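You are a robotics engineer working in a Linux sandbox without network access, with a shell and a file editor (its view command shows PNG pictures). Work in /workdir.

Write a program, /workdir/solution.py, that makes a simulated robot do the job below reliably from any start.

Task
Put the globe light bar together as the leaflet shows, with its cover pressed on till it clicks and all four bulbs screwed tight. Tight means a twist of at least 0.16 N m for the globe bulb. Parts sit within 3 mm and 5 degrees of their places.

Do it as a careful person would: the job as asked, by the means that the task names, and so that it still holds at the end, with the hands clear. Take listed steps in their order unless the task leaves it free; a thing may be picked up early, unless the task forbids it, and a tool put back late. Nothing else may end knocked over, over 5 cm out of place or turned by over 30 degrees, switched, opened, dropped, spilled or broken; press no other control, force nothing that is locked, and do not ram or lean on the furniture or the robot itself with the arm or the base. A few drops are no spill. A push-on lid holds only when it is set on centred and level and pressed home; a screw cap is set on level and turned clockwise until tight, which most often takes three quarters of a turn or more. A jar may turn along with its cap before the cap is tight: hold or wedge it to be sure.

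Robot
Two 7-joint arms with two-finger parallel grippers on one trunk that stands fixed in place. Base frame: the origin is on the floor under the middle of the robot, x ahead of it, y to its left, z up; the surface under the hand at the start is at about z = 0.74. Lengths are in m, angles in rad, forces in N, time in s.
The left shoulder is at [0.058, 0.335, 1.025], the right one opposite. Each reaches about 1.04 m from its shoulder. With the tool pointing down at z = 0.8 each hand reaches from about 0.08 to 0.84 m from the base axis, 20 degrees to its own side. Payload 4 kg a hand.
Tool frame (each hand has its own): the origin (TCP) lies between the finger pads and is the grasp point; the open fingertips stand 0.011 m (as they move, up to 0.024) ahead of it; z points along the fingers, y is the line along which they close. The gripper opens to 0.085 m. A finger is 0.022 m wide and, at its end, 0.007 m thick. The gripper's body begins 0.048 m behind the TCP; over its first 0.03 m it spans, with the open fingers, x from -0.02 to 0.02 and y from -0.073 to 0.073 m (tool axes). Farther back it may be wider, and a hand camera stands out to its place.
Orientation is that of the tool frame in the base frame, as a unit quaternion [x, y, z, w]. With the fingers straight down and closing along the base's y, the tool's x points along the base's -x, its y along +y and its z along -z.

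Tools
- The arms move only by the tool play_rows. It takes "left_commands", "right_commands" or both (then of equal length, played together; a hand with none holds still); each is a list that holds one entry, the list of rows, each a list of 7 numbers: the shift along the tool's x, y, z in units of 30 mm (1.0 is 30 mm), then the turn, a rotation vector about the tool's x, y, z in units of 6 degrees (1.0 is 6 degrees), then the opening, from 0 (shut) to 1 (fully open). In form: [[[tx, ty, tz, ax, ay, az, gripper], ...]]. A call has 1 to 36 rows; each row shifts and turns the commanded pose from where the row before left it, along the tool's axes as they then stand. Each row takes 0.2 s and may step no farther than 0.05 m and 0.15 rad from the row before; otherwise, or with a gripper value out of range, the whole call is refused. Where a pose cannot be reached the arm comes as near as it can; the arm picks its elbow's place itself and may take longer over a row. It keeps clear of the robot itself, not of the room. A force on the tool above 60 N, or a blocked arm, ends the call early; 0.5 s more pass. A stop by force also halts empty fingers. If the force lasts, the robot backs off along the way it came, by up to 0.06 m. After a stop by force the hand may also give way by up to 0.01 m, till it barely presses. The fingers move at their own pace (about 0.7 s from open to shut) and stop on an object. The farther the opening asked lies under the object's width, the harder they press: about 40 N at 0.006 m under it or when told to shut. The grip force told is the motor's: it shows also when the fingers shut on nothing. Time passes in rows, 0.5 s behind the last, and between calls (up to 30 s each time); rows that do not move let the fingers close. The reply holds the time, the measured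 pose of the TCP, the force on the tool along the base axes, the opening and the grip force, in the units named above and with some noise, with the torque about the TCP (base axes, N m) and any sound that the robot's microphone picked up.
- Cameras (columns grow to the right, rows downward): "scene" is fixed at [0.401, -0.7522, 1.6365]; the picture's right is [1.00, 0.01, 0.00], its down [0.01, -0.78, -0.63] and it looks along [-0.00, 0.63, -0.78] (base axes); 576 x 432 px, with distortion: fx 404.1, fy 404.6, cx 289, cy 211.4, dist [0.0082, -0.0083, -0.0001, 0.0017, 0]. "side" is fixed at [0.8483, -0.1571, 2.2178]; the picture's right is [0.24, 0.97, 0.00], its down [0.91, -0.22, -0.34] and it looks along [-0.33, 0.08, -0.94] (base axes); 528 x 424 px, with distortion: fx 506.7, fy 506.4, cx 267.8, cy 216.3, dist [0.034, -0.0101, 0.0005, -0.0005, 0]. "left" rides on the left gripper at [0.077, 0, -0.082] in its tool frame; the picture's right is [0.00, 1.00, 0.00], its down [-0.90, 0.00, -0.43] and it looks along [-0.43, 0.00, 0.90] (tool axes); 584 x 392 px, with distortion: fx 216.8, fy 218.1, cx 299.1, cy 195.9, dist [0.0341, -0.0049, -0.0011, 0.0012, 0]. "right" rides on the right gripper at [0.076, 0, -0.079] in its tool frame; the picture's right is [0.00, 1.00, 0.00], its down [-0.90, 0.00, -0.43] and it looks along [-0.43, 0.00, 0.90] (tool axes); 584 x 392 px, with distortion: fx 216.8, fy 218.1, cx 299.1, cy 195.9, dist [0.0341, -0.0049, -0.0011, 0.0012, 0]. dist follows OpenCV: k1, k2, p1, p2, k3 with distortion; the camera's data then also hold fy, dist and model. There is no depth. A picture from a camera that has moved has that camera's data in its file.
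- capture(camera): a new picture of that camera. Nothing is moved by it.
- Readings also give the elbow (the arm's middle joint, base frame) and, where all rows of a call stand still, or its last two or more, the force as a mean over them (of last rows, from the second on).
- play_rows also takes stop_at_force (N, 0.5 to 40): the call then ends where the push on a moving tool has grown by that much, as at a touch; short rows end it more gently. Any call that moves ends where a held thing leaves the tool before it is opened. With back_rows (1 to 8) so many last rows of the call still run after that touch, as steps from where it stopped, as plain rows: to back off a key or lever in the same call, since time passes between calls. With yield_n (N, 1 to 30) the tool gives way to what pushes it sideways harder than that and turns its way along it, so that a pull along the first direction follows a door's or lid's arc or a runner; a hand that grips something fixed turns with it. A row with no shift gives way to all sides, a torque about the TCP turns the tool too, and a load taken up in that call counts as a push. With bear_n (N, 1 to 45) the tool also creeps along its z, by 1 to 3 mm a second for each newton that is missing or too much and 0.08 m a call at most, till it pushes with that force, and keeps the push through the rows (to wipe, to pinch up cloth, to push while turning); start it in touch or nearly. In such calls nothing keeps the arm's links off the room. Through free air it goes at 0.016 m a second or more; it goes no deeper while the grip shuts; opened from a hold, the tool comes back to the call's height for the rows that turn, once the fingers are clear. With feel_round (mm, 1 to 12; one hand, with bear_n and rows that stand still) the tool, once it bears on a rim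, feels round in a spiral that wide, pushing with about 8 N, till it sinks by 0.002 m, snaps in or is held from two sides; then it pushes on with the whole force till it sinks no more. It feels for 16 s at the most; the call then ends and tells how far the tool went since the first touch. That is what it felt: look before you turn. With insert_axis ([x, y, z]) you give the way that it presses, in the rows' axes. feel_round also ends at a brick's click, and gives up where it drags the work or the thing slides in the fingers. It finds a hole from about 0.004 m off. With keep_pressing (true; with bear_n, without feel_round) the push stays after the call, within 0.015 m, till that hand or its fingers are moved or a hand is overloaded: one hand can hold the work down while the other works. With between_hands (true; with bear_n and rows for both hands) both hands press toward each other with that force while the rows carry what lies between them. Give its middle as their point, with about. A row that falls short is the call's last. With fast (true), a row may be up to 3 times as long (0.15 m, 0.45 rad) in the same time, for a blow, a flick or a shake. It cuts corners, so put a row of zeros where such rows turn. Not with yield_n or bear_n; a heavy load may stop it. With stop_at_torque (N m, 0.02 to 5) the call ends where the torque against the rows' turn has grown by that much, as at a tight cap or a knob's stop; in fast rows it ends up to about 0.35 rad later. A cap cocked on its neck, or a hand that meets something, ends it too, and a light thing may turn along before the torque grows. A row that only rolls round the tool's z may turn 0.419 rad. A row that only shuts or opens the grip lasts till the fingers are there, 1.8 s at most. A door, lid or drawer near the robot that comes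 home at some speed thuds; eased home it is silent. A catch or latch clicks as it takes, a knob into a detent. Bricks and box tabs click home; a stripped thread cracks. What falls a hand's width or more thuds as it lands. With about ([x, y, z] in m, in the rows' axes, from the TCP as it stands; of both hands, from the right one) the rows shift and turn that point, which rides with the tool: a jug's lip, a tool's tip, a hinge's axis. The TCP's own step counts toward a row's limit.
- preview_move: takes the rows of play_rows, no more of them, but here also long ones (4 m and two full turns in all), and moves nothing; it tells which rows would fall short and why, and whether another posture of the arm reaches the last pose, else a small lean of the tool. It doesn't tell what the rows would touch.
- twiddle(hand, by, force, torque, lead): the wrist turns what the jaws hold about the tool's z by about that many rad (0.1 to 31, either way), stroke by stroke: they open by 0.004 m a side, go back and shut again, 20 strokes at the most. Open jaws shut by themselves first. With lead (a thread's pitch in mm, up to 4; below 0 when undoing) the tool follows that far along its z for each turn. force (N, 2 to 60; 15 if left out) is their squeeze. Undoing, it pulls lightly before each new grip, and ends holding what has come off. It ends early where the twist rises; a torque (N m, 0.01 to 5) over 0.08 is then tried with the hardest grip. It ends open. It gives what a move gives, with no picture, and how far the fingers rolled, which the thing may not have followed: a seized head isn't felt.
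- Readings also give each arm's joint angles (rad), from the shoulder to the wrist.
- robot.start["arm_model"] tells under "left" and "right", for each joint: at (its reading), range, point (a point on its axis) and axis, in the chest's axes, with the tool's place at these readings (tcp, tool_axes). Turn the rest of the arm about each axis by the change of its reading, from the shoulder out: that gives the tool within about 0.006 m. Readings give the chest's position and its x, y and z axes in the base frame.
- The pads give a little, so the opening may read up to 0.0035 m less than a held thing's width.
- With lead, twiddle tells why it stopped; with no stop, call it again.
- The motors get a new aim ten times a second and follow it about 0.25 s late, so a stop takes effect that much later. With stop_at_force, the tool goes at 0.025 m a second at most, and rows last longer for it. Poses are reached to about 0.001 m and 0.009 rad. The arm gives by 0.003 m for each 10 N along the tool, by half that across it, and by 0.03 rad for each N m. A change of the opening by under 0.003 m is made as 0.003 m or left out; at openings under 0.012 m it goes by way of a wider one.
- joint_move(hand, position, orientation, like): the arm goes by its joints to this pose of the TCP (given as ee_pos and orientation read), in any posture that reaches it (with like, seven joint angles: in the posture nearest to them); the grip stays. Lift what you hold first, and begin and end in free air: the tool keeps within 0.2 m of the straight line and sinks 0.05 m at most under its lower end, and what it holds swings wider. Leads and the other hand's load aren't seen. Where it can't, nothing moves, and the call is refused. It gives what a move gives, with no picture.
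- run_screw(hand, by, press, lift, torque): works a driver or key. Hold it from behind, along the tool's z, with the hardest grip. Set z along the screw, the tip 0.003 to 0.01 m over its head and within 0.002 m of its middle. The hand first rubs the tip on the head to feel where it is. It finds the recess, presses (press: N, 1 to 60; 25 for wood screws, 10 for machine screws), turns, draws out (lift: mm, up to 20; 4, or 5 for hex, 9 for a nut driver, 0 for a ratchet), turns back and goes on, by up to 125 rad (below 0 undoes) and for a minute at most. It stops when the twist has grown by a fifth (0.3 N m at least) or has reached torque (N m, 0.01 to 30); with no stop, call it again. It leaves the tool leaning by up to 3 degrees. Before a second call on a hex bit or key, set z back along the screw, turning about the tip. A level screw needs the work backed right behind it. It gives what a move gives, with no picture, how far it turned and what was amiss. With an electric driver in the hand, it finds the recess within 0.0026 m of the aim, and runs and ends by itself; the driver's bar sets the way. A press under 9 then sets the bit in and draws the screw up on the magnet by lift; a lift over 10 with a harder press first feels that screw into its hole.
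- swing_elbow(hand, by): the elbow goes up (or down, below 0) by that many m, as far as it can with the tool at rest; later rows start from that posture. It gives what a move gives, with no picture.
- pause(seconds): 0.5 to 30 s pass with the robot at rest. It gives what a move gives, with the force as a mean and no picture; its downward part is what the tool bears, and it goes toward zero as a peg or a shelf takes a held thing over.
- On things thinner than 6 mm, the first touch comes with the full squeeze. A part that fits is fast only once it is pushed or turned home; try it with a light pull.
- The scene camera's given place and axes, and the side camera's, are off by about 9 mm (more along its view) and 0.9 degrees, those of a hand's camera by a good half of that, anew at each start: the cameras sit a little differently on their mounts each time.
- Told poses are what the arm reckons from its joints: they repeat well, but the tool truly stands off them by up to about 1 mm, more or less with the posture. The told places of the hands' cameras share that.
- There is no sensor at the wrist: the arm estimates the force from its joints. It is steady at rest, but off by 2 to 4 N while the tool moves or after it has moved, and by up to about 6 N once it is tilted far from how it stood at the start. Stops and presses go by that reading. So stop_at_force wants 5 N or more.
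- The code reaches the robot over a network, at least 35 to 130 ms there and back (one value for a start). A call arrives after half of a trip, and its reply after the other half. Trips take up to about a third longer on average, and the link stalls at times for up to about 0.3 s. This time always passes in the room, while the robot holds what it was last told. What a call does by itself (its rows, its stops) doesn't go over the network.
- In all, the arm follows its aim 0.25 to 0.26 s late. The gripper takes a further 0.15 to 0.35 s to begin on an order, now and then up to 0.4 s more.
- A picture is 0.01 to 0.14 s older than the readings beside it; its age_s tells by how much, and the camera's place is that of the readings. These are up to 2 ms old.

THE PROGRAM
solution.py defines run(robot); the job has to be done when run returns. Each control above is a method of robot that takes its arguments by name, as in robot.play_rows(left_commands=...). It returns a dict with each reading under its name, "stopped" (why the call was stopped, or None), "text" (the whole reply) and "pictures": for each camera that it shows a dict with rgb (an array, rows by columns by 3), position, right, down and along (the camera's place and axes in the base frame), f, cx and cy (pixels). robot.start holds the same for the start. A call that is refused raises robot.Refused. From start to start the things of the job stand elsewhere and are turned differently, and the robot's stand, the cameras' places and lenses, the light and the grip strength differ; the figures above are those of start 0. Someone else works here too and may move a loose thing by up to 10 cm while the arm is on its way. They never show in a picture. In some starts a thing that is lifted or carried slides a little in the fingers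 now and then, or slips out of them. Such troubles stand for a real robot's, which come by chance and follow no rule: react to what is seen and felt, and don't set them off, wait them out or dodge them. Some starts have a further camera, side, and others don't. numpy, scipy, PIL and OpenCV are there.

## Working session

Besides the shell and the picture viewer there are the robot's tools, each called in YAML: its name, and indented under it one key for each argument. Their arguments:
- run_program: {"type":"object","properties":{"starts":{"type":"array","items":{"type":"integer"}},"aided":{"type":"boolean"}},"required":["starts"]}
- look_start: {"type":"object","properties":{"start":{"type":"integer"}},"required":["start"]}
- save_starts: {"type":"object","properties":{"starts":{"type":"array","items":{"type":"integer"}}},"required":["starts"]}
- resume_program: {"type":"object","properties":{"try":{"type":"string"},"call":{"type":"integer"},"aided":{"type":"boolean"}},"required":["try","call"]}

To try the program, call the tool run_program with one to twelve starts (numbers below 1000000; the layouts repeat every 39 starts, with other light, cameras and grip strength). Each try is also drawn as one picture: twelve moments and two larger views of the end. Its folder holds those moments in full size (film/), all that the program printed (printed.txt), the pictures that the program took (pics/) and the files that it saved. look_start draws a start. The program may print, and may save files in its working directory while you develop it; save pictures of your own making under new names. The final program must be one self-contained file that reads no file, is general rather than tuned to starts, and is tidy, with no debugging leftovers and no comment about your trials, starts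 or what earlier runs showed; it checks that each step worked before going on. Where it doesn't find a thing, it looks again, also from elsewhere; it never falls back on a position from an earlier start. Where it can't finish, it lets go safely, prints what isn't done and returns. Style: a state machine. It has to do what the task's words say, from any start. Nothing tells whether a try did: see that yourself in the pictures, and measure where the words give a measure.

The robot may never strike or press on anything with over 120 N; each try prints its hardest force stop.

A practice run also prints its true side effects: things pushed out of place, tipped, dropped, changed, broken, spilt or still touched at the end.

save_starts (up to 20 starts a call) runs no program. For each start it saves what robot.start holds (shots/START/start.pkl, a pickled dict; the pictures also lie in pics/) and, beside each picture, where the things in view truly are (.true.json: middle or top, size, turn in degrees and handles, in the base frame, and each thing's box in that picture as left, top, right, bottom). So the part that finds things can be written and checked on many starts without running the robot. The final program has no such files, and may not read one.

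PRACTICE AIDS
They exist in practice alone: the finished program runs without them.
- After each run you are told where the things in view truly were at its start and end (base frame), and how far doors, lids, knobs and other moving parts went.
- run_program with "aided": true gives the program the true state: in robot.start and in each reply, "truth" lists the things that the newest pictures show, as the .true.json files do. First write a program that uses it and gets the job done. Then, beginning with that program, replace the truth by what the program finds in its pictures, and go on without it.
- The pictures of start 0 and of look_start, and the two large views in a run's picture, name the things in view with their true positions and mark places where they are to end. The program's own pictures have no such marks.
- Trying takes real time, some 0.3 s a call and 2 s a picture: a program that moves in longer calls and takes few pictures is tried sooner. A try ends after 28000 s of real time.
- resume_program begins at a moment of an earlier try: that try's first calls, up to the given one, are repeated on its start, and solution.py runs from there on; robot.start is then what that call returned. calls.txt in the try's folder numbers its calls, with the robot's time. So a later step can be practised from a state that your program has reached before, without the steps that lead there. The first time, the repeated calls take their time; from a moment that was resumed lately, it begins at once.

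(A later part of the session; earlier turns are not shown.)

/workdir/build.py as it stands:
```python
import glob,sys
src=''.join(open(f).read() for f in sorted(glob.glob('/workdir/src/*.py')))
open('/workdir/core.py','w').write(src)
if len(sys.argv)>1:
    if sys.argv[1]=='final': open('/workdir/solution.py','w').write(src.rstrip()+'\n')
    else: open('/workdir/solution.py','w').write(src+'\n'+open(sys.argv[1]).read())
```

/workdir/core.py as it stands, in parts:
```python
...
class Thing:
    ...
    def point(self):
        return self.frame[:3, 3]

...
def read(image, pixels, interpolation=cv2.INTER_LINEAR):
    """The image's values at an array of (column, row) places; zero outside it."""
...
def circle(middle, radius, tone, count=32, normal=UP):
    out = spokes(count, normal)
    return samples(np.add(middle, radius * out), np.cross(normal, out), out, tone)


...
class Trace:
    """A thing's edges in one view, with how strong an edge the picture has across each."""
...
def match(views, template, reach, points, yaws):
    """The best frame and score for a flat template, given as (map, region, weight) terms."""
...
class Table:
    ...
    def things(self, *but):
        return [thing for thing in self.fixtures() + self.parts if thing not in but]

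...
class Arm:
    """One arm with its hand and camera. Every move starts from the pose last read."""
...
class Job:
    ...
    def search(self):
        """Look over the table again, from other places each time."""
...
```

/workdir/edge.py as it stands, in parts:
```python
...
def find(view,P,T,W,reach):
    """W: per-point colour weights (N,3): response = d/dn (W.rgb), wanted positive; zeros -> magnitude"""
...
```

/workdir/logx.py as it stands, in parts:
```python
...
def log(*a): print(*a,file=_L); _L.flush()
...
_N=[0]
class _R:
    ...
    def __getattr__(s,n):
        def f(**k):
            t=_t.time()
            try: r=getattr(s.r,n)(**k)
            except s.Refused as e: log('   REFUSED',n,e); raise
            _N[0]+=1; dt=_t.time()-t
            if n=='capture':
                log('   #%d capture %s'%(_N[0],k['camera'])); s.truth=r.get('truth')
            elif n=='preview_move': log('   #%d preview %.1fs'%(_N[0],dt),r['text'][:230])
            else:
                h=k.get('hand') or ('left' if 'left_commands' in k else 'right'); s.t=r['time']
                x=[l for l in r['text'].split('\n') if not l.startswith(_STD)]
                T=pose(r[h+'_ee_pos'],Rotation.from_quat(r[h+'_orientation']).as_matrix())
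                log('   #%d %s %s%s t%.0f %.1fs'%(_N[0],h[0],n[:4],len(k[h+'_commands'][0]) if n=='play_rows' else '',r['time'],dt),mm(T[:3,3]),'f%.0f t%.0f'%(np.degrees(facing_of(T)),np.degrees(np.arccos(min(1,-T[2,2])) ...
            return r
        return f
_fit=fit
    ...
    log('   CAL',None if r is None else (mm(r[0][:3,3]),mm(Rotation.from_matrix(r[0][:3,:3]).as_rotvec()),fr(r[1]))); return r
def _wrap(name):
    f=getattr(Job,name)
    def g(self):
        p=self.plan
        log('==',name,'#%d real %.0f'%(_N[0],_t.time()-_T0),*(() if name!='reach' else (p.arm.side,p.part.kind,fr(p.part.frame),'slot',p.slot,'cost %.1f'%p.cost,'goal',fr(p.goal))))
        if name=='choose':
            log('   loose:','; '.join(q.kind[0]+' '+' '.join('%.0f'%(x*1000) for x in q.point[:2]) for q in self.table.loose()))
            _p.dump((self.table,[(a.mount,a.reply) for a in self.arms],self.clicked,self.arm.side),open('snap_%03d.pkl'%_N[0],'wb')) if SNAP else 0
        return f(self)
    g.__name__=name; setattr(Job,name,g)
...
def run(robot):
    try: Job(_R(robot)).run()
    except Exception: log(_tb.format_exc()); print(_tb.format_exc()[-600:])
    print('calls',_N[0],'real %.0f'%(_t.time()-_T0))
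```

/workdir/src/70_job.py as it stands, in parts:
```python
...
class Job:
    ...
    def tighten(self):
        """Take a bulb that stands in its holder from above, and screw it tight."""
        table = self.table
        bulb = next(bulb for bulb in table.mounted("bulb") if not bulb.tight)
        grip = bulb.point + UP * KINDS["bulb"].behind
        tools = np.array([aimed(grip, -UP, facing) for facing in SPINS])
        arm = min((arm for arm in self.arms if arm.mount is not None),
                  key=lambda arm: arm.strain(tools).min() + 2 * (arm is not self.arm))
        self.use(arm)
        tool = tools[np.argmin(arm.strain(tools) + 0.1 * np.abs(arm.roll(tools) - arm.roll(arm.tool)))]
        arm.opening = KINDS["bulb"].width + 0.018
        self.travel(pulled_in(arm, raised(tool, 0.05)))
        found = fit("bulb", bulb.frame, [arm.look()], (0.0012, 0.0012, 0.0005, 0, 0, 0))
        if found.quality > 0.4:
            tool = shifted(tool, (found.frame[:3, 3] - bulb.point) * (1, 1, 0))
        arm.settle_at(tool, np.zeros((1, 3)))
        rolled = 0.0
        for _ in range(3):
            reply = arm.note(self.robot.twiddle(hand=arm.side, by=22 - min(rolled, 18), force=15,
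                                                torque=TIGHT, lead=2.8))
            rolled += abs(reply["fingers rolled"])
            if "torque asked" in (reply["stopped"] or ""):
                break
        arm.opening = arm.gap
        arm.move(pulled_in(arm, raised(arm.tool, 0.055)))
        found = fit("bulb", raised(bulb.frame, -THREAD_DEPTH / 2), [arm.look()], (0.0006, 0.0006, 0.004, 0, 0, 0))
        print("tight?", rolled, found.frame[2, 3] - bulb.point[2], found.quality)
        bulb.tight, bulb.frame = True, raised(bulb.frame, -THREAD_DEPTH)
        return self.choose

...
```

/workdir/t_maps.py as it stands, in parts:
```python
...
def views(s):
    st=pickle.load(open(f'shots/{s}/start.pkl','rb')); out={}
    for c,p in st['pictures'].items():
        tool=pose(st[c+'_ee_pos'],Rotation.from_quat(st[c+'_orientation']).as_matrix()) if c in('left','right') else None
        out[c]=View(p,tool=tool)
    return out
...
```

View /workdir/runs/014_start1/film.png

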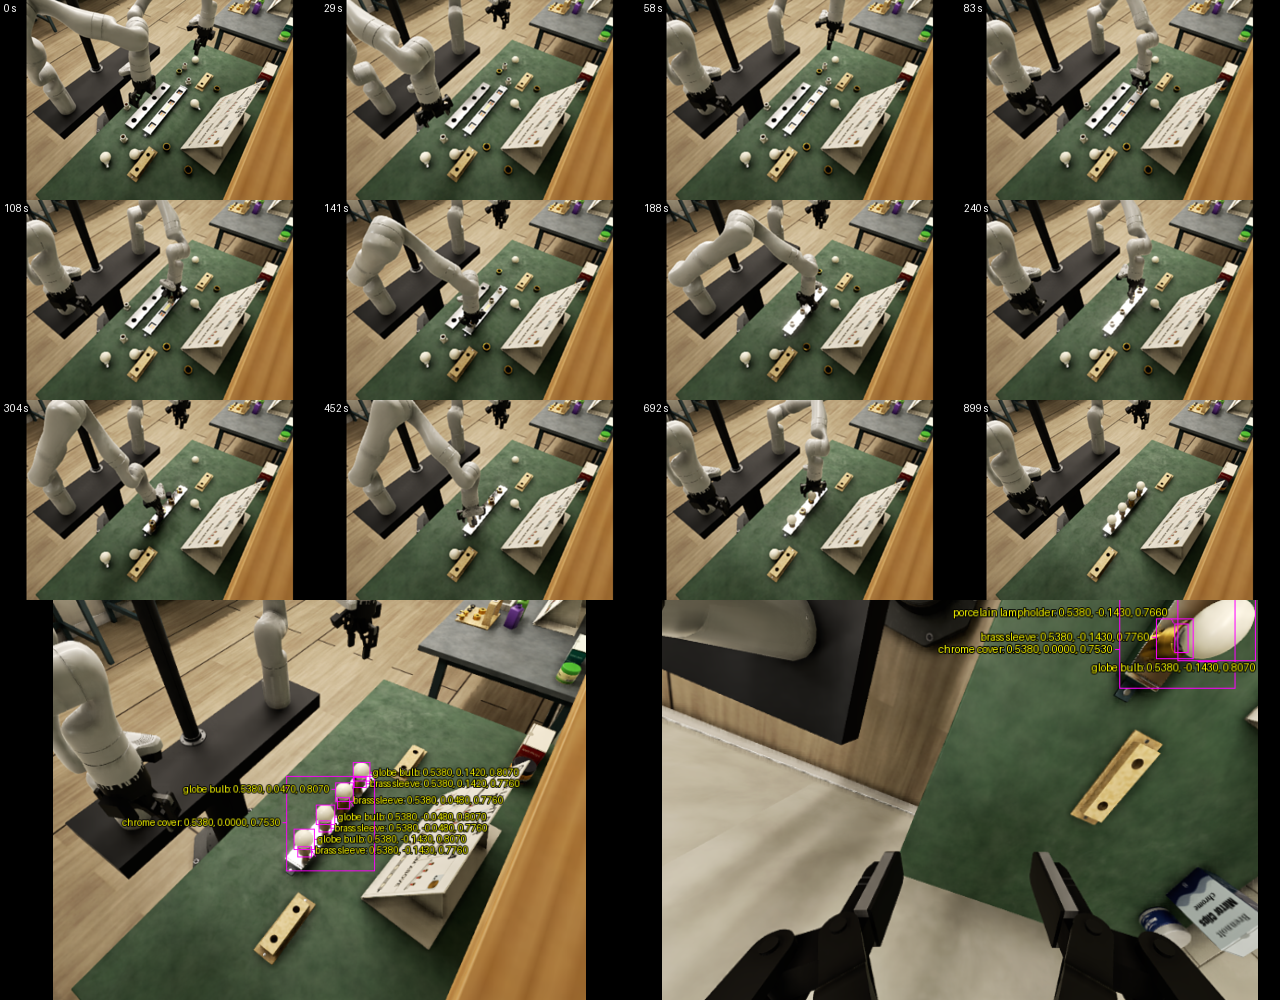

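```bash
cd /workdir && cp -r src src_014 && head -75 runs/014_start1/log.txt | cut -c1-190
```

```text
== locate #0 real 0
      fit locate leaflet q0.42 n251 d -0.4 6.7 0.0 r [0.  0.  1.7]
== survey #0 real 1
   #1 l play14 t4 2.8s 360.1 379.8 1040.0 f-114 t0 F [-1.0, -2.1, -0.9] gap 85.1 J [0.021, 1.258, 2.145]  
   #2 r play7 t6 1.4s 540.6 -79.8 959.5 f177 t0 F [0.4, -1.3, 2.3] gap 85.1 J [0.429, 1.311, 2.302]  
   #3 capture right
   #4 r play10 t8 1.8s 540.0 -80.2 871.0 f119 t0 F [0.0, -1.1, 1.8] gap 85.1 J [0.298, 1.049, 1.377]  
   #5 capture right
   #6 r play11 t12 2.0s 540.8 -80.0 959.9 f51 t0 F [2.4, -1.7, 1.2] gap 85.1 J [0.07, 1.25, 0.365]  
   #7 capture right
   #8 r play10 t14 1.8s 541.5 -79.8 869.8 f-12 t0 F [0.2, -0.7, 1.1] gap 85.1 J [-0.119, 1.033, -0.602]  
   #9 capture right
   #10 r play12 t17 2.1s 539.7 -79.9 910.7 f-87 t0 F [0.7, -1.5, 0.9] gap 85.1 J [-0.335, 1.159, -1.731]  
   #11 capture right
      fit calibrate bar q0.89 n270 d -1.6 -1.1 1.5 r [-0.1  0.1  0.5]
      fit calibrate bar q0.89 n205 d 0.4 -1.0 0.9 r [ 0.  -0.1  1.6]
      fit calibrate bar q0.93 n225 d -0.6 -1.2 0.6 r [ 0.1 -0.1 -0.5]
      fit calibrate bar q0.89 n258 d 3.5 0.4 0.5 r [ 0.2 -0.3 -0.5]
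      fit calibrate bar q0.91 n258 d 0.4 -0.3 0.9 r [ 0.  -0.   0.6]
   CAL ('1.3 -7.4 -2.4', '-1.3 -3.6 -1.9', '537.6 -1.7 740.0 y-90.1 t0.0')
   #12 r play12 t21 2.7s 662.3 -299.4 999.9 f-90 t0 F [0.6, 0.2, 0.3] gap 85.1 J [-0.367, 1.541, -1.417]  
   #13 capture right
   #14 r play36 t29 5.2s 492.8 -301.2 1000.1 f163 t0 F [2.7, -0.1, 2.7] gap 85.1 J [0.178, 1.213, 2.621]  
   #15 r play1 t30 0.9s 493.1 -301.1 999.9 f163 t0 F [2.8, 0.0, 2.6] gap 85.1 J [0.178, 1.213, 2.618]  
   #16 capture right
   #17 r play11 t32 2.1s 359.9 -379.9 1040.9 f115 t0 F [0.5, -2.5, 1.5] gap 85.1 J [0.01, 1.267, 2.159]  
   #18 l play14 t36 2.5s 538.6 79.2 960.7 f-177 t1 F [0.9, -1.4, -2.2] gap 85.1 J [0.487, 1.332, 2.258]  
   #19 capture left
   #20 l play10 t38 1.9s 539.1 79.9 869.8 f-119 t0 F [0.8, -1.6, -1.1] gap 85.1 J [0.368, 1.065, 1.325]  
   #21 capture left
   #22 l play11 t41 2.1s 539.1 80.4 960.8 f-51 t0 F [2.1, -0.7, -3.2] gap 85.1 J [0.12, 1.253, 0.325]  
   #23 capture left
   #24 l play10 t44 1.9s 539.3 80.0 869.5 f12 t0 F [1.8, -0.4, -2.3] gap 85.1 J [-0.061, 1.018, -0.644]  
   #25 capture left
   #26 l play12 t47 2.2s 539.5 80.3 910.4 f87 t0 F [1.4, -0.3, 0.8] gap 85.1 J [-0.283, 1.136, -1.773]  
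   #27 capture left
      fit calibrate bar q0.85 n270 d 0.8 -0.1 3.5 r [ 0.1  0.  -0.6]
      fit calibrate bar q0.88 n199 d 0.4 0.3 2.6 r [ 0.1  0.2 -0.7]
      fit calibrate bar q0.90 n215 d 0.1 -0.3 2.4 r [-0.1  0.2  0.4]
      fit calibrate bar q0.88 n260 d -1.7 0.2 3.0 r [-0.1  0.2  0.3]
      fit calibrate bar q0.85 n258 d -0.5 0.7 4.3 r [ 0.  -0.2  0.3]
   CAL ('-2.8 0.8 3.4', '5.3 2.9 2.1', '538.3 -0.2 740.0 y-89.8 t0.0')
   #28 l play12 t50 2.5s 657.5 301.5 999.6 f90 t0 F [0.2, -1.4, -3.4] gap 85.1 J [-0.305, 1.522, -1.456]  
   #29 capture left
   #30 l play36 t58 5.3s 487.9 299.1 1001.0 f-162 t0 F [1.0, 0.7, -0.8] gap 85.1 J [0.223, 1.234, 2.55]  
   #31 l play1 t59 0.9s 488.2 299.0 1000.9 f-162 t0 F [1.1, 0.3, -0.6] gap 85.1 J [0.223, 1.234, 2.546]  
   #32 capture left
      fit survey leaflet q0.66 n410 d 12.0 -4.9 0.0 r [ 0.   0.  -0.7]
      fit find_cover cover q0.79 n2438 d -1.4 0.1 0.0 r [ 0.   0.  -0.8]
== choose #32 real 64
   loose: c 437 -34; b 655 116; s 667 -200; h 464 -290; s 809 -236; b 564 -321; h 345 -130; h 537 249; b 460 -413; s 439 296; s 713 301; h 445 359; b 474 461
   #33 preview 4.2s every row is in reach
== reach #33 real 68 left holder 537.4 248.9 740.0 y45.9 t0.0 slot 0 cost 1.6 goal 537.7 142.3 744.0 y90.2 t0.0
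   #34 l play10 t69 2.1s 536.9 248.8 864.5 f-134 t0 F [-0.1, -0.6, -1.4] gap 38.9 J [0.314, 0.932, 1.906]  
   #35 capture left
   #36 l play2 t70 1.1s 538.2 249.5 824.2 f-132 t0 F [0.4, -0.6, -1.1] gap 38.9 J [0.339, 0.819, 1.854]  
   #37 capture left
== grip #37 real 73
   #38 l play2 t72 0.9s 536.7 249.2 819.5 f-132 t0 F [1.7, -1.1, -0.7] gap 38.9 J [0.319, 0.813, 1.874]  
   #39 l play9 t74 1.9s 537.1 248.9 784.9 f-132 t0 F [1.7, -1.5, -0.2] gap 38.9 J [0.347, 0.733, 1.852] {'stop_at_force': 8.0} 
   #40 l play1 t76 2.1s 537.1 248.9 785.0 f-132 t0 F [1.7, -1.5, -0.2] gap 26.9 J [0.347, 0.731, 1.852]  
== carry #40 real 78
   #41 l play4 t77 2.0s 536.4 248.8 845.5 f-132 t0 F [1.9, 0.9, 0.2] gap 26.9 J [0.307, 0.878, 1.883]  
   #42 capture left
      fit look_at_load holder q0.60 n76 d -0.1 -0.2 0.1 r [ 0.  -0.1 -0.2]
      fit look_at_load holder q0.70 n78 d -1.7 -0.1 0.8 r [ 0.  -1.4 -0.4]
   #43 l play9 t80 3.6s 537.6 141.3 869.0 f-90 t1 F [1.1, -0.7, -0.9] gap 26.9 J [0.138, 0.949, 1.094]  
== insert #43 real 85
   #44 l play2 t81 1.2s 537.5 141.5 869.9 f-90 t2 F [0.3, 0.4, -1.2] gap 26.9 J [0.129, 0.958, 1.094]  
   #45 capture left
      fit look_at_load holder q0.62 n77 d 0.1 0.3 -0.0 r [-0.   0.1 -0. ]
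      fit look_at_load holder q0.65 n77 d 0.9 0.2 -1.8 r [ 0.  -0.4 -0.1]
      fit seat_in bar q0.87 n129 d 0.1 0.1 -0.0 r [-0. -0. -0.]
   #46 l play3 t82 1.7s 538.3 141.9 825.9 f-90 t2 F [0.4, -0.7, 0.2] gap 26.9 J [0.147, 0.85, 1.086]  
   #47 l play4 t83 2.0s 537.9 141.7 809.8 f-90 t2 F [1.3, -1.8, -0.9] gap 26.9 J [0.157, 0.801, 1.082]  
```

```bash
cd /workdir && cat > brief.py <<'E'
import sys,re
for d in sys.argv[1:]:
    out=[];print('#####',d)
    for l in open(d+'/log.txt'):
        l=l.rstrip()
        if l.startswith('== reach'): out.append('\n'+re.sub(r' real \d+| goal.*| 740.0| t0.0','',l[9:]))
        elif l.startswith('=='):
            if l.split()[1] not in('choose','grip','carry','insert','check'): out.append('['+' '.join(l.split()[1:3])+']')
        elif 'fit' in l[:10]:
            w=l.split()
            if w[1]=='calibrate': continue
            out.append({'look_at_load':'L','seat_in':'S','check':'C','tighten':'T'}.get(w[1],w[1])+w[3][2:]+('(%s)'%','.join(w[6:9]) if w[1]!='look_at_load' else ''))
        elif 'CAL' in l: out.append(l.strip())
        elif 'preview' in l:
            if 'every row' not in l: out.append('PREVIEW-NO')
        elif re.search(r'stop_at_force.*\} \S',l): w=l.split(); out.append('{%s z%s %s}'%(w[0],w[7],'snap' if 'snap' in l else ''))
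        elif ' twid ' in l: out.append('{'+l[l.index('} ')+2:][:90]+'}')
        elif 'heard' in l or 'stopped' in l or 'REFUSED' in l or 'Error' in l: out.append('!!'+l.split()[0]+l[l.find('J [')+26:][:200])
    print(' '.join(out))
E
python3 brief.py runs/014_start1; grep -n "twid\|snap" runs/014_start1/log.txt | cut -c1-420 | head -4; python3 - <<'E'
import re,collections
T=collections.Counter();N=collections.Counter()
for l in open('/workdir/runs/014_start1/log.txt'):
    m=re.match(r'\s+#\d+ (?:[lr] )?(play|twid|preview)\d* (?:t\d+ )?([\d.]+)s',l)
    if m: T[m[1]]+=float(m[2]); N[m[1]]+=1
print(T,N)
E
```

```text
##### runs/014_start1
[locate #0] locate.42(-0.4,6.7,0.0) [survey #0] CAL ('1.3 -7.4 -2.4', '-1.3 -3.6 -1.9', '537.6 -1.7 740.0 y-90.1 t0.0') CAL ('-2.8 0.8 3.4', '5.3 2.9 2.1', '538.3 -0.2 740.0 y-89.8 t0.0') survey.66(12.0,-4.9,0.0) find_cover.79(-1.4,0.1,0.0) 
#33 left holder 537.4 248.9 y45.9 slot 0 cost 1.6 L.60 L.70 L.62 L.65 S.87(0.1,0.1,-0.0) C.67(0.2,0.4,-0.4) 
#52 left holder 445.2 358.7 y29.5 slot 1 cost 1.5 L.46 L.55 L.64 L.68 S.85(-0.1,-0.0,0.0) C.68(-0.3,-0.3,0.1) 
#74 right holder 344.7 -130.4 y10.8 slot 3 cost 1.5 L.64 L.73 L.76 L.76 S.82(1.3,-0.7,-0.0) C.60(1.0,-1.2,-0.6) 
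#95 right holder 464.2 -289.8 y-7.5 slot 2 cost 1.5 L.62 L.70 L.72 L.74 S.80(1.0,-0.6,0.1) C.64(0.8,-0.9,0.0) 
#115 right cover 436.7 -34.1 y90.3 slot 0 cost 1.3 sees.87(-0.3,0.2,0.0) sees.85(0.0,-0.3,0.0) L.83 L.85 L.85 L.86 S.61(1.6,-0.4,-0.0) C.76(0.5,-0.8,2.3) [press #134] !!#138ear_n': 20} heard: snap 
#141 left sleeve 439.9 296.2 y0.0 slot 0 cost 1.2 L.66 L.71 L.61 L.61 S.80(0.2,0.1,0.0) C.54(0.2,-0.3,0.2) 
#160 left sleeve 712.5 301.3 y0.0 slot 1 cost 1.2 L.63 L.71 L.56 L.58 S.81(-0.3,-0.6,-0.0) C.57(0.2,-1.1,-1.1) 
#182 right sleeve 669.3 -198.2 y0.0 slot 3 cost 1.2 L.57 L.66 L.62 L.63 S.83(0.5,-1.2,-0.0) C.57(-0.1,-0.9,-1.4) 
#203 right sleeve 809.5 -235.7 y0.0 slot 2 cost 2.8 L.47 L.43 L.50 L.48 S.60(0.1,-0.3,0.0) C.61(0.2,-0.1,-0.2) 
#222 right bulb 459.3 -413.5 765.0 y-25.4 t69.0 slot 3 cost 4.4 
#226 right bulb 460.3 -411.8 765.0 y55.0 t69.0 slot 3 cost 3.9 L.48 L.41 L.48 L.50 S.62(1.2,-1.5,-0.0) C.62(1.2,-0.7,0.3) [tighten #245] T.69(0.8,-1.2,0.2) {fingers rolled: 15.184 | strokes: 6} {fingers rolled: 3.368 | strokes: 4 | stopped: the twist at the wrist rose to the torque as} T.21(0.2,0.0,-3.2) 
#256 left bulb 473.0 462.6 765.0 y20.3 t69.0 slot 0 cost 4.0 L.67 L.68 L.38 L.46 S.74(0.0,-0.7,-0.0) C.78(-0.2,-0.4,1.0) [tighten #277] T.80(0.1,-0.1,0.3) {fingers rolled: 17.977 | strokes: 6} {fingers rolled: 0.733 | strokes: 2 | stopped: the twist at the wrist rose to the torque as} T.65(-0.1,0.2,-3.3) 
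#285 left bulb 654.9 115.1 765.0 y0.6 t69.0 slot 1 cost 3.3 
#289 left bulb 654.5 115.5 765.0 y64.0 t69.0 slot 1 cost 5.4 L.68 L.72 L.24 L.38 S.68(0.5,-0.8,-0.0) C.59(-0.0,-0.9,0.9) [tighten #307] T.79(-0.7,-0.1,0.3) {fingers rolled: 14.661 | strokes: 6} {fingers rolled: 3.822 | strokes: 4 | stopped: the twist at the wrist rose to the torque as} T.59(0.1,0.1,-3.3) 
#316 right bulb 563.9 -321.0 765.0 y8.4 t69.0 slot None cost 2.3 
#320 right bulb 563.8 -321.3 765.0 y-26.2 t69.0 slot None cost 1.5 L.49 L.53 [put_down #330] L.58 L.63 
#337 right bulb 503.1 -320.8 765.0 y-10.7 t69.0 slot 2 cost 3.3 L.69 L.72 L.40 L.49 S.84(0.2,-1.3,-0.0) C.79(0.6,-0.8,0.7) [tighten #357] T.93(1.3,-0.5,0.3) {fingers rolled: 17.279 | strokes: 6} {fingers rolled: 1.658 | strokes: 3 | stopped: the twist at the wrist rose to the torque as} T.27(0.3,0.0,-2.9) [finish #366]
225:   #138 r play6 t197 2.7s 538.2 0.1 786.8 f90 t0 F [-4.8, -3.8, 18.5] gap 0.0 J [0.206, 0.93, 0.831] {'bear_n': 20} heard: snap
410:   #251 r twid t413 69.8s 538.4 -142.3 830.7 f179 t1 F [-0.2, 0.3, 1.2] gap 71.1 J [-0.71, 1.042, -2.948] {'by': 22.0, 'force': 15, 'torque': 0.3, 'lead': 2.8} fingers rolled: 15.184 | strokes: 6
411:   #252 r twid t452 39.0s 538.7 -143.0 829.7 f-42 t1 F [1.9, 0.6, 2.5] gap 71.1 J [-0.197, 0.862, -0.937] {'by': 6.816000000000001, 'force': 15, 'torque': 0.3, 'lead': 2.8} fingers rolled: 3.368 | strokes: 4 | stopped: the twist at the wrist rose to the torque asked for
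458:   #281 l twid t566 77.7s 538.0 142.7 829.8 f140 t1 F [0.1, -0.3, -2.3] gap 71.1 J [0.826, 1.086, 2.84] {'by': 22.0, 'force': 15, 'torque': 0.3, 'lead': 2.8} fingers rolled: 17.977 | strokes: 6
Counter({'play': 492.19999999999976, 'twid': 432.0, 'preview': 8.700000000000001}) Counter({'play': 247, 'preview': 17, 'twid': 8})
```

```bash
cd /workdir && grep -n "stop_at_force" runs/014_start1/log.txt | cut -c1-250 | sed -n '2p;4p;10p;12p;20p;22p'; python3 - <<'E'
s=open('logx.py').read()
s=s.replace('''    return r
_cal=''','''        if len(views)==1 and who!='calibrate': overlay(kind,r.frame,views[0],others,'%s_%d'%(who,int(1000*max(spread[:3]))))
    return r
def overlay(kind,f,v,others,tag):
    im=cv2.resize(np.clip(v.image,0,255).astype(np.uint8)[...,::-1],None,fx=2,fy=2,interpolation=cv2.INTER_CUBIC)
    px=Trace(kind,f,v,others,3).pixels
    if not len(px): return
    for q in px: cv2.circle(im,tuple(int(x) for x in np.round((q+.5)*2-.5)),1,(0,0,255),-1)
    lo=np.maximum(0,px.min(0)*2-50).astype(int); hi=(px.max(0)*2+50).astype(int)
    cv2.imwrite('ov_%03d_%s_%s.jpg'%(_N[0],kind,tag),im[lo[1]:hi[1],lo[0]:hi[0]])
_cal=''')
s=s.replace("log('   #%d capture %s'%(_N[0],k['camera'])); s.truth=r.get('truth')","log('   #%d capture %s'%(_N[0],k['camera'])); s.truth=r.get('truth')")
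s=s.replace('''def _wrap(name):''','''_look=Arm.look; _LOOKS={}
def look(self):
    v=_look(self); _LOOKS[_N[0]]=(self.side,self.mount,self.tool,self.gap); return v
Arm.look=look
_TABLES={}
def _wrap(name):''')
s=s.replace('''        if name=='choose':
''','''        if self.table: _TABLES[_N[0]]=(name,[(q.kind,q.frame,q.slot) for q in self.table.things()],p and (p.part.kind,p.part.frame,p.grasp,p.slot))
        if name=='choose':
''')
s=s.replace("    print('calls'","    _p.dump((_LOOKS,_TABLES),open('state.pkl','wb'))\n    print('calls'")
open('logx.py','w').write(s)
s=open('src/70_job.py').read()
s=s.replace('''        print("tight?", rolled, found.frame[2, 3] - bulb.point[2], found.quality)\n''','')
open('src/70_job.py','w').write(s)
E
python3 build.py logx.py
```

```text
76:   #48 l play9 t86 4.3s 538.6 141.8 789.1 f-90 t1 F [0.4, 0.8, -0.1] gap 26.9 J [0.166, 0.759, 1.075] {'stop_at_force': 8.0} 
110:   #69 l play9 t111 4.5s 538.4 47.6 790.2 f-91 t2 F [2.4, 0.7, -0.3] gap 26.9 J [0.183, 0.86, 0.942] {'stop_at_force': 8.0} 
213:   #131 r play13 t187 5.4s 538.1 -0.4 769.9 f90 t0 F [-1.0, -1.3, 1.1] gap 56.0 J [0.201, 0.892, 0.831] {'stop_at_force': 12.0} 
238:   #147 l play9 t210 2.0s 439.4 295.7 772.0 f-135 t0 F [2.1, -1.5, -2.3] gap 47.9 J [0.265, 0.463, 2.009] {'stop_at_force': 8.0} 
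378:   #232 r play9 t323 1.7s 457.1 -409.9 771.6 f-36 t18 F [0.0, 1.0, 1.6] gap 61.9 J [-0.201, 0.009, -0.346] {'stop_at_force': 8.0} 
427:   #263 l play9 t474 1.8s 476.0 457.2 770.5 f120 t26 F [1.5, -1.8, -1.0] gap 62.7 J [0.201, 0.759, -2.192] {'stop_at_force': 8.0} 
```

run_program:
  starts: [2,3,5,7]

```text
start 2: the program ran to its end; ended at 936 s after 398 calls; force stops 0; side effects: none; picture: runs/015_start2/film.png
truly, at the start (base frame, m): porcelain lampholder middle [0.472, 0.2, 0.762], turned -42.0 degrees; brass sleeve middle [0.373, 0.237, 0.753], turned -55.0 degrees; porcelain lampholder middle [0.398, 0.121, 0.762], turned -153.0 degrees; brass sleeve middle [0.487, 0.28, 0.753], turned -39.0 degrees; porcelain lampholder middle [0.61, 0.017, 0.762], turned 158.0 degrees; brass sleeve middle [0.461, -0.563, 0.753], turned -161.0 degrees; porcelain lampholder middle [0.476, -0.147, 0.762], turned -136.0 degrees; brass sleeve middle [0.735, -0.505, 0.753], turned -103.0 degrees; chrome cover middle [0.374, -0.13, 0.75], turned -95.0 degrees; globe bulb middle [0.617, 0.095, 0.76], turned -158.0 degrees; globe bulb middle [0.679, 0.354, 0.76], turned -96.0 degrees; globe bulb middle [0.408, -0.446, 0.76], turned 33.0 degrees; globe bulb middle [0.523, -0.315, 0.768], turned -82.0 degrees; light bar leaflet middle [0.848, -0.031, 0.873], turned -96.0 degrees
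truly, at the end (base frame, m): porcelain lampholder middle [0.538, -0.053, 0.766], turned -89.0 degrees; brass sleeve middle [0.538, 0.042, 0.776], turned -66.0 degrees; porcelain lampholder middle [0.538, 0.042, 0.766], turned 180.0 degrees; brass sleeve middle [0.538, -0.052, 0.776], turned -71.0 degrees; porcelain lampholder middle [0.538, -0.148, 0.766], turned 179.0 degrees; brass sleeve middle [0.538, -0.242, 0.776], turned -117.0 degrees; porcelain lampholder middle [0.538, -0.242, 0.766], turned -180.0 degrees; brass sleeve middle [0.538, -0.147, 0.776], turned -74.0 degrees; chrome cover middle [0.538, -0.1, 0.753], turned -90.0 degrees; globe bulb middle [0.538, 0.042, 0.807], turned -179.0 degrees; globe bulb middle [0.538, -0.053, 0.807], turned -171.0 degrees; globe bulb middle [0.538, -0.242, 0.807], turned 108.0 degrees; globe bulb middle [0.538, -0.148, 0.807], turned 110.0 degrees
carry: stopped in row 8 (left hand): the held thing left the tool; the commanded pose is now the measured one
carry: row 8 steps farther than a row can; nothing moved
Done.
calls 397 real 911

start 3: the program ran to its end; ended at 1237 s after 656 calls; force stops 0; side effects: none; picture: runs/015_start3/film.png
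truly, at the start (base frame, m): porcelain lampholder middle [0.479, -0.243, 0.762], turned 82.0 degrees; brass sleeve middle [0.921, -0.359, 0.753], turned 123.0 degrees; porcelain lampholder middle [0.52, -0.202, 0.762], turned -131.0 degrees; brass sleeve middle [0.878, -0.311, 0.753], turned 165.0 degrees; porcelain lampholder middle [0.497, -0.759, 0.762], turned -47.0 degrees; brass sleeve middle [0.245, -0.592, 0.753], turned 115.0 degrees; porcelain lampholder middle [0.317, -0.511, 0.762], turned 123.0 degrees; brass sleeve middle [0.219, -0.784, 0.753], turned -160.0 degrees; chrome cover middle [0.507, -0.339, 0.75], turned 45.0 degrees; globe bulb middle [0.648, -0.509, 0.76], turned -160.0 degrees; globe bulb middle [0.702, -0.113, 0.76], turned -175.0 degrees; globe bulb middle [0.219, -0.501, 0.76], turned -117.0 degrees; globe bulb middle [0.416, -0.634, 0.76], turned 108.0 degrees; light bar leaflet middle [0.734, -0.626, 0.873], turned -141.0 degrees
truly, at the end (base frame, m): porcelain lampholder middle [0.488, -0.484, 0.766], turned 44.0 degrees; brass sleeve middle [0.623, -0.351, 0.776], turned 153.0 degrees; porcelain lampholder middle [0.555, -0.418, 0.766], turned -134.0 degrees; brass sleeve middle [0.555, -0.417, 0.776], turned 136.0 degrees; porcelain lampholder middle [0.623, -0.351, 0.766], turned -45.0 degrees; brass sleeve middle [0.421, -0.552, 0.776], turned 145.0 degrees; porcelain lampholder middle [0.421, -0.552, 0.766], turned 134.0 degrees; brass sleeve middle [0.488, -0.485, 0.776], turned -108.0 degrees; chrome cover middle [0.522, -0.451, 0.753], turned 45.0 degrees; globe bulb middle [0.488, -0.484, 0.807], turned -99.0 degrees; globe bulb middle [0.555, -0.418, 0.807], turned 82.0 degrees; globe bulb middle [0.421,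 -0.552, 0.807], turned -152.0 degrees; globe bulb middle [0.416, -0.634, 0.76], turned 108.0 degrees
finish: the arm fell short
Not done: 1 bulb(s) not mounted
calls 656 real 1238

start 5: the program ran to its end; ended at 912 s after 547 calls; force stops 0; side effects: lb sleeve0 on the floor; picture: runs/015_start5/film.png
truly, at the start (base frame, m): porcelain lampholder middle [0.549, 0.293, 0.762], turned -54.0 degrees; brass sleeve middle [0.493, 0.145, 0.753], turned -71.0 degrees; porcelain lampholder middle [0.522, 0.405, 0.762], turned -103.0 degrees; brass sleeve middle [0.619, 0.25, 0.753], turned -80.0 degrees; porcelain lampholder middle [0.503, 0.036, 0.762], turned 90.0 degrees; brass sleeve middle [0.483, -0.108, 0.753], turned -42.0 degrees; porcelain lampholder middle [0.764, -0.152, 0.762], turned 7.0 degrees; brass sleeve middle [0.792, -0.078, 0.753], turned -137.0 degrees; chrome cover middle [0.568, 0.0, 0.75], turned -90.0 degrees; globe bulb middle [0.645, 0.079, 0.766], turned 125.0 degrees; globe bulb middle [0.782, 0.074, 0.76], turned -64.0 degrees; globe bulb middle [0.796, -0.222, 0.76], turned 175.0 degrees; globe bulb middle [0.665, -0.23, 0.76], turned -66.0 degrees
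truly, at the end (base frame, m): porcelain lampholder middle [0.688, 0.048, 0.766], turned -90.0 degrees; brass sleeve middle [-0.004, 0.711, 0.018], turned 114.0 degrees; porcelain lampholder middle [0.688, 0.142, 0.766], turned -90.0 degrees; brass sleeve middle [0.688, 0.142, 0.776], turned -82.0 degrees; porcelain lampholder middle [0.688, -0.048, 0.766], turned 90.0 degrees; brass sleeve middle [0.688, 0.047, 0.776], turned -42.0 degrees; porcelain lampholder middle [0.687, -0.142, 0.766], turned 0.0 degrees; brass sleeve middle [0.688, -0.048, 0.776], turned -137.0 degrees; chrome cover middle [0.687, 0.0, 0.77], turned -91.0 degrees; globe bulb middle [0.569, 0.129, 0.76], turned 154.0 degrees; globe bulb middle [0.637, 0.351, 0.76], turned -44.0 degrees; globe bulb middle [0.796, -0.222, 0.76], turned 175.0 degrees; globe bulb middle [0.665, -0.23, 0.76], turned -66.0 degrees
insert: the arm fell short
Not done: 1 sleeve(s) not mounted; 4 bulb(s) not mounted
calls 547 real 886

start 7: the program ran to its end; ended at 1006 s after 412 calls; force stops 0; side effects: none; picture: runs/015_start7/film.png
truly, at the start (base frame, m): porcelain lampholder middle [0.798, 0.385, 0.762], turned 85.0 degrees; brass sleeve middle [0.772, 0.167, 0.753], turned -164.0 degrees; porcelain lampholder middle [0.531, 0.368, 0.762], turned 27.0 degrees; brass sleeve middle [0.519, 0.213, 0.753], turned -130.0 degrees; porcelain lampholder middle [0.823, -0.412, 0.762], turned 156.0 degrees; brass sleeve middle [0.595, -0.107, 0.753], turned 176.0 degrees; porcelain lampholder middle [0.714, -0.163, 0.762], turned -83.0 degrees; brass sleeve middle [0.866, -0.334, 0.753], turned 111.0 degrees; chrome cover middle [0.49, -0.02, 0.75], turned -103.0 degrees; globe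 bulb middle [0.681, 0.094, 0.766], turned 51.0 degrees; globe bulb middle [0.598, 0.34, 0.76], turned 118.0 degrees; globe bulb middle [0.725, -0.098, 0.76], turned -20.0 degrees; globe bulb middle [0.518, -0.409, 0.76], turned 144.0 degrees
truly, at the end (base frame, m): porcelain lampholder middle [0.638, 0.047, 0.766], turned 89.0 degrees; brass sleeve middle [0.638, 0.048, 0.776], turned -179.0 degrees; porcelain lampholder middle [0.638, 0.142, 0.766], turned -1.0 degrees; brass sleeve middle [0.637, 0.142, 0.776], turned -137.0 degrees; porcelain lampholder middle [0.638, -0.048, 0.766], turned 179.0 degrees; brass sleeve middle [0.638, -0.142, 0.776], turned 177.0 degrees; porcelain lampholder middle [0.638, -0.142, 0.766], turned -89.0 degrees; brass sleeve middle [0.638, -0.047, 0.776], turned 138.0 degrees; chrome cover middle [0.638, 0.0, 0.753], turned -90.0 degrees; globe bulb middle [0.638, 0.047, 0.807], turned 148.0 degrees; globe bulb middle [0.638, 0.142, 0.807], turned 110.0 degrees; globe bulb middle [0.638, -0.048, 0.807], turned -70.0 degrees; globe bulb middle [0.638, -0.142, 0.807], turned 162.0 degrees
press: the arm fell short
Done.
calls 412 real 963
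```

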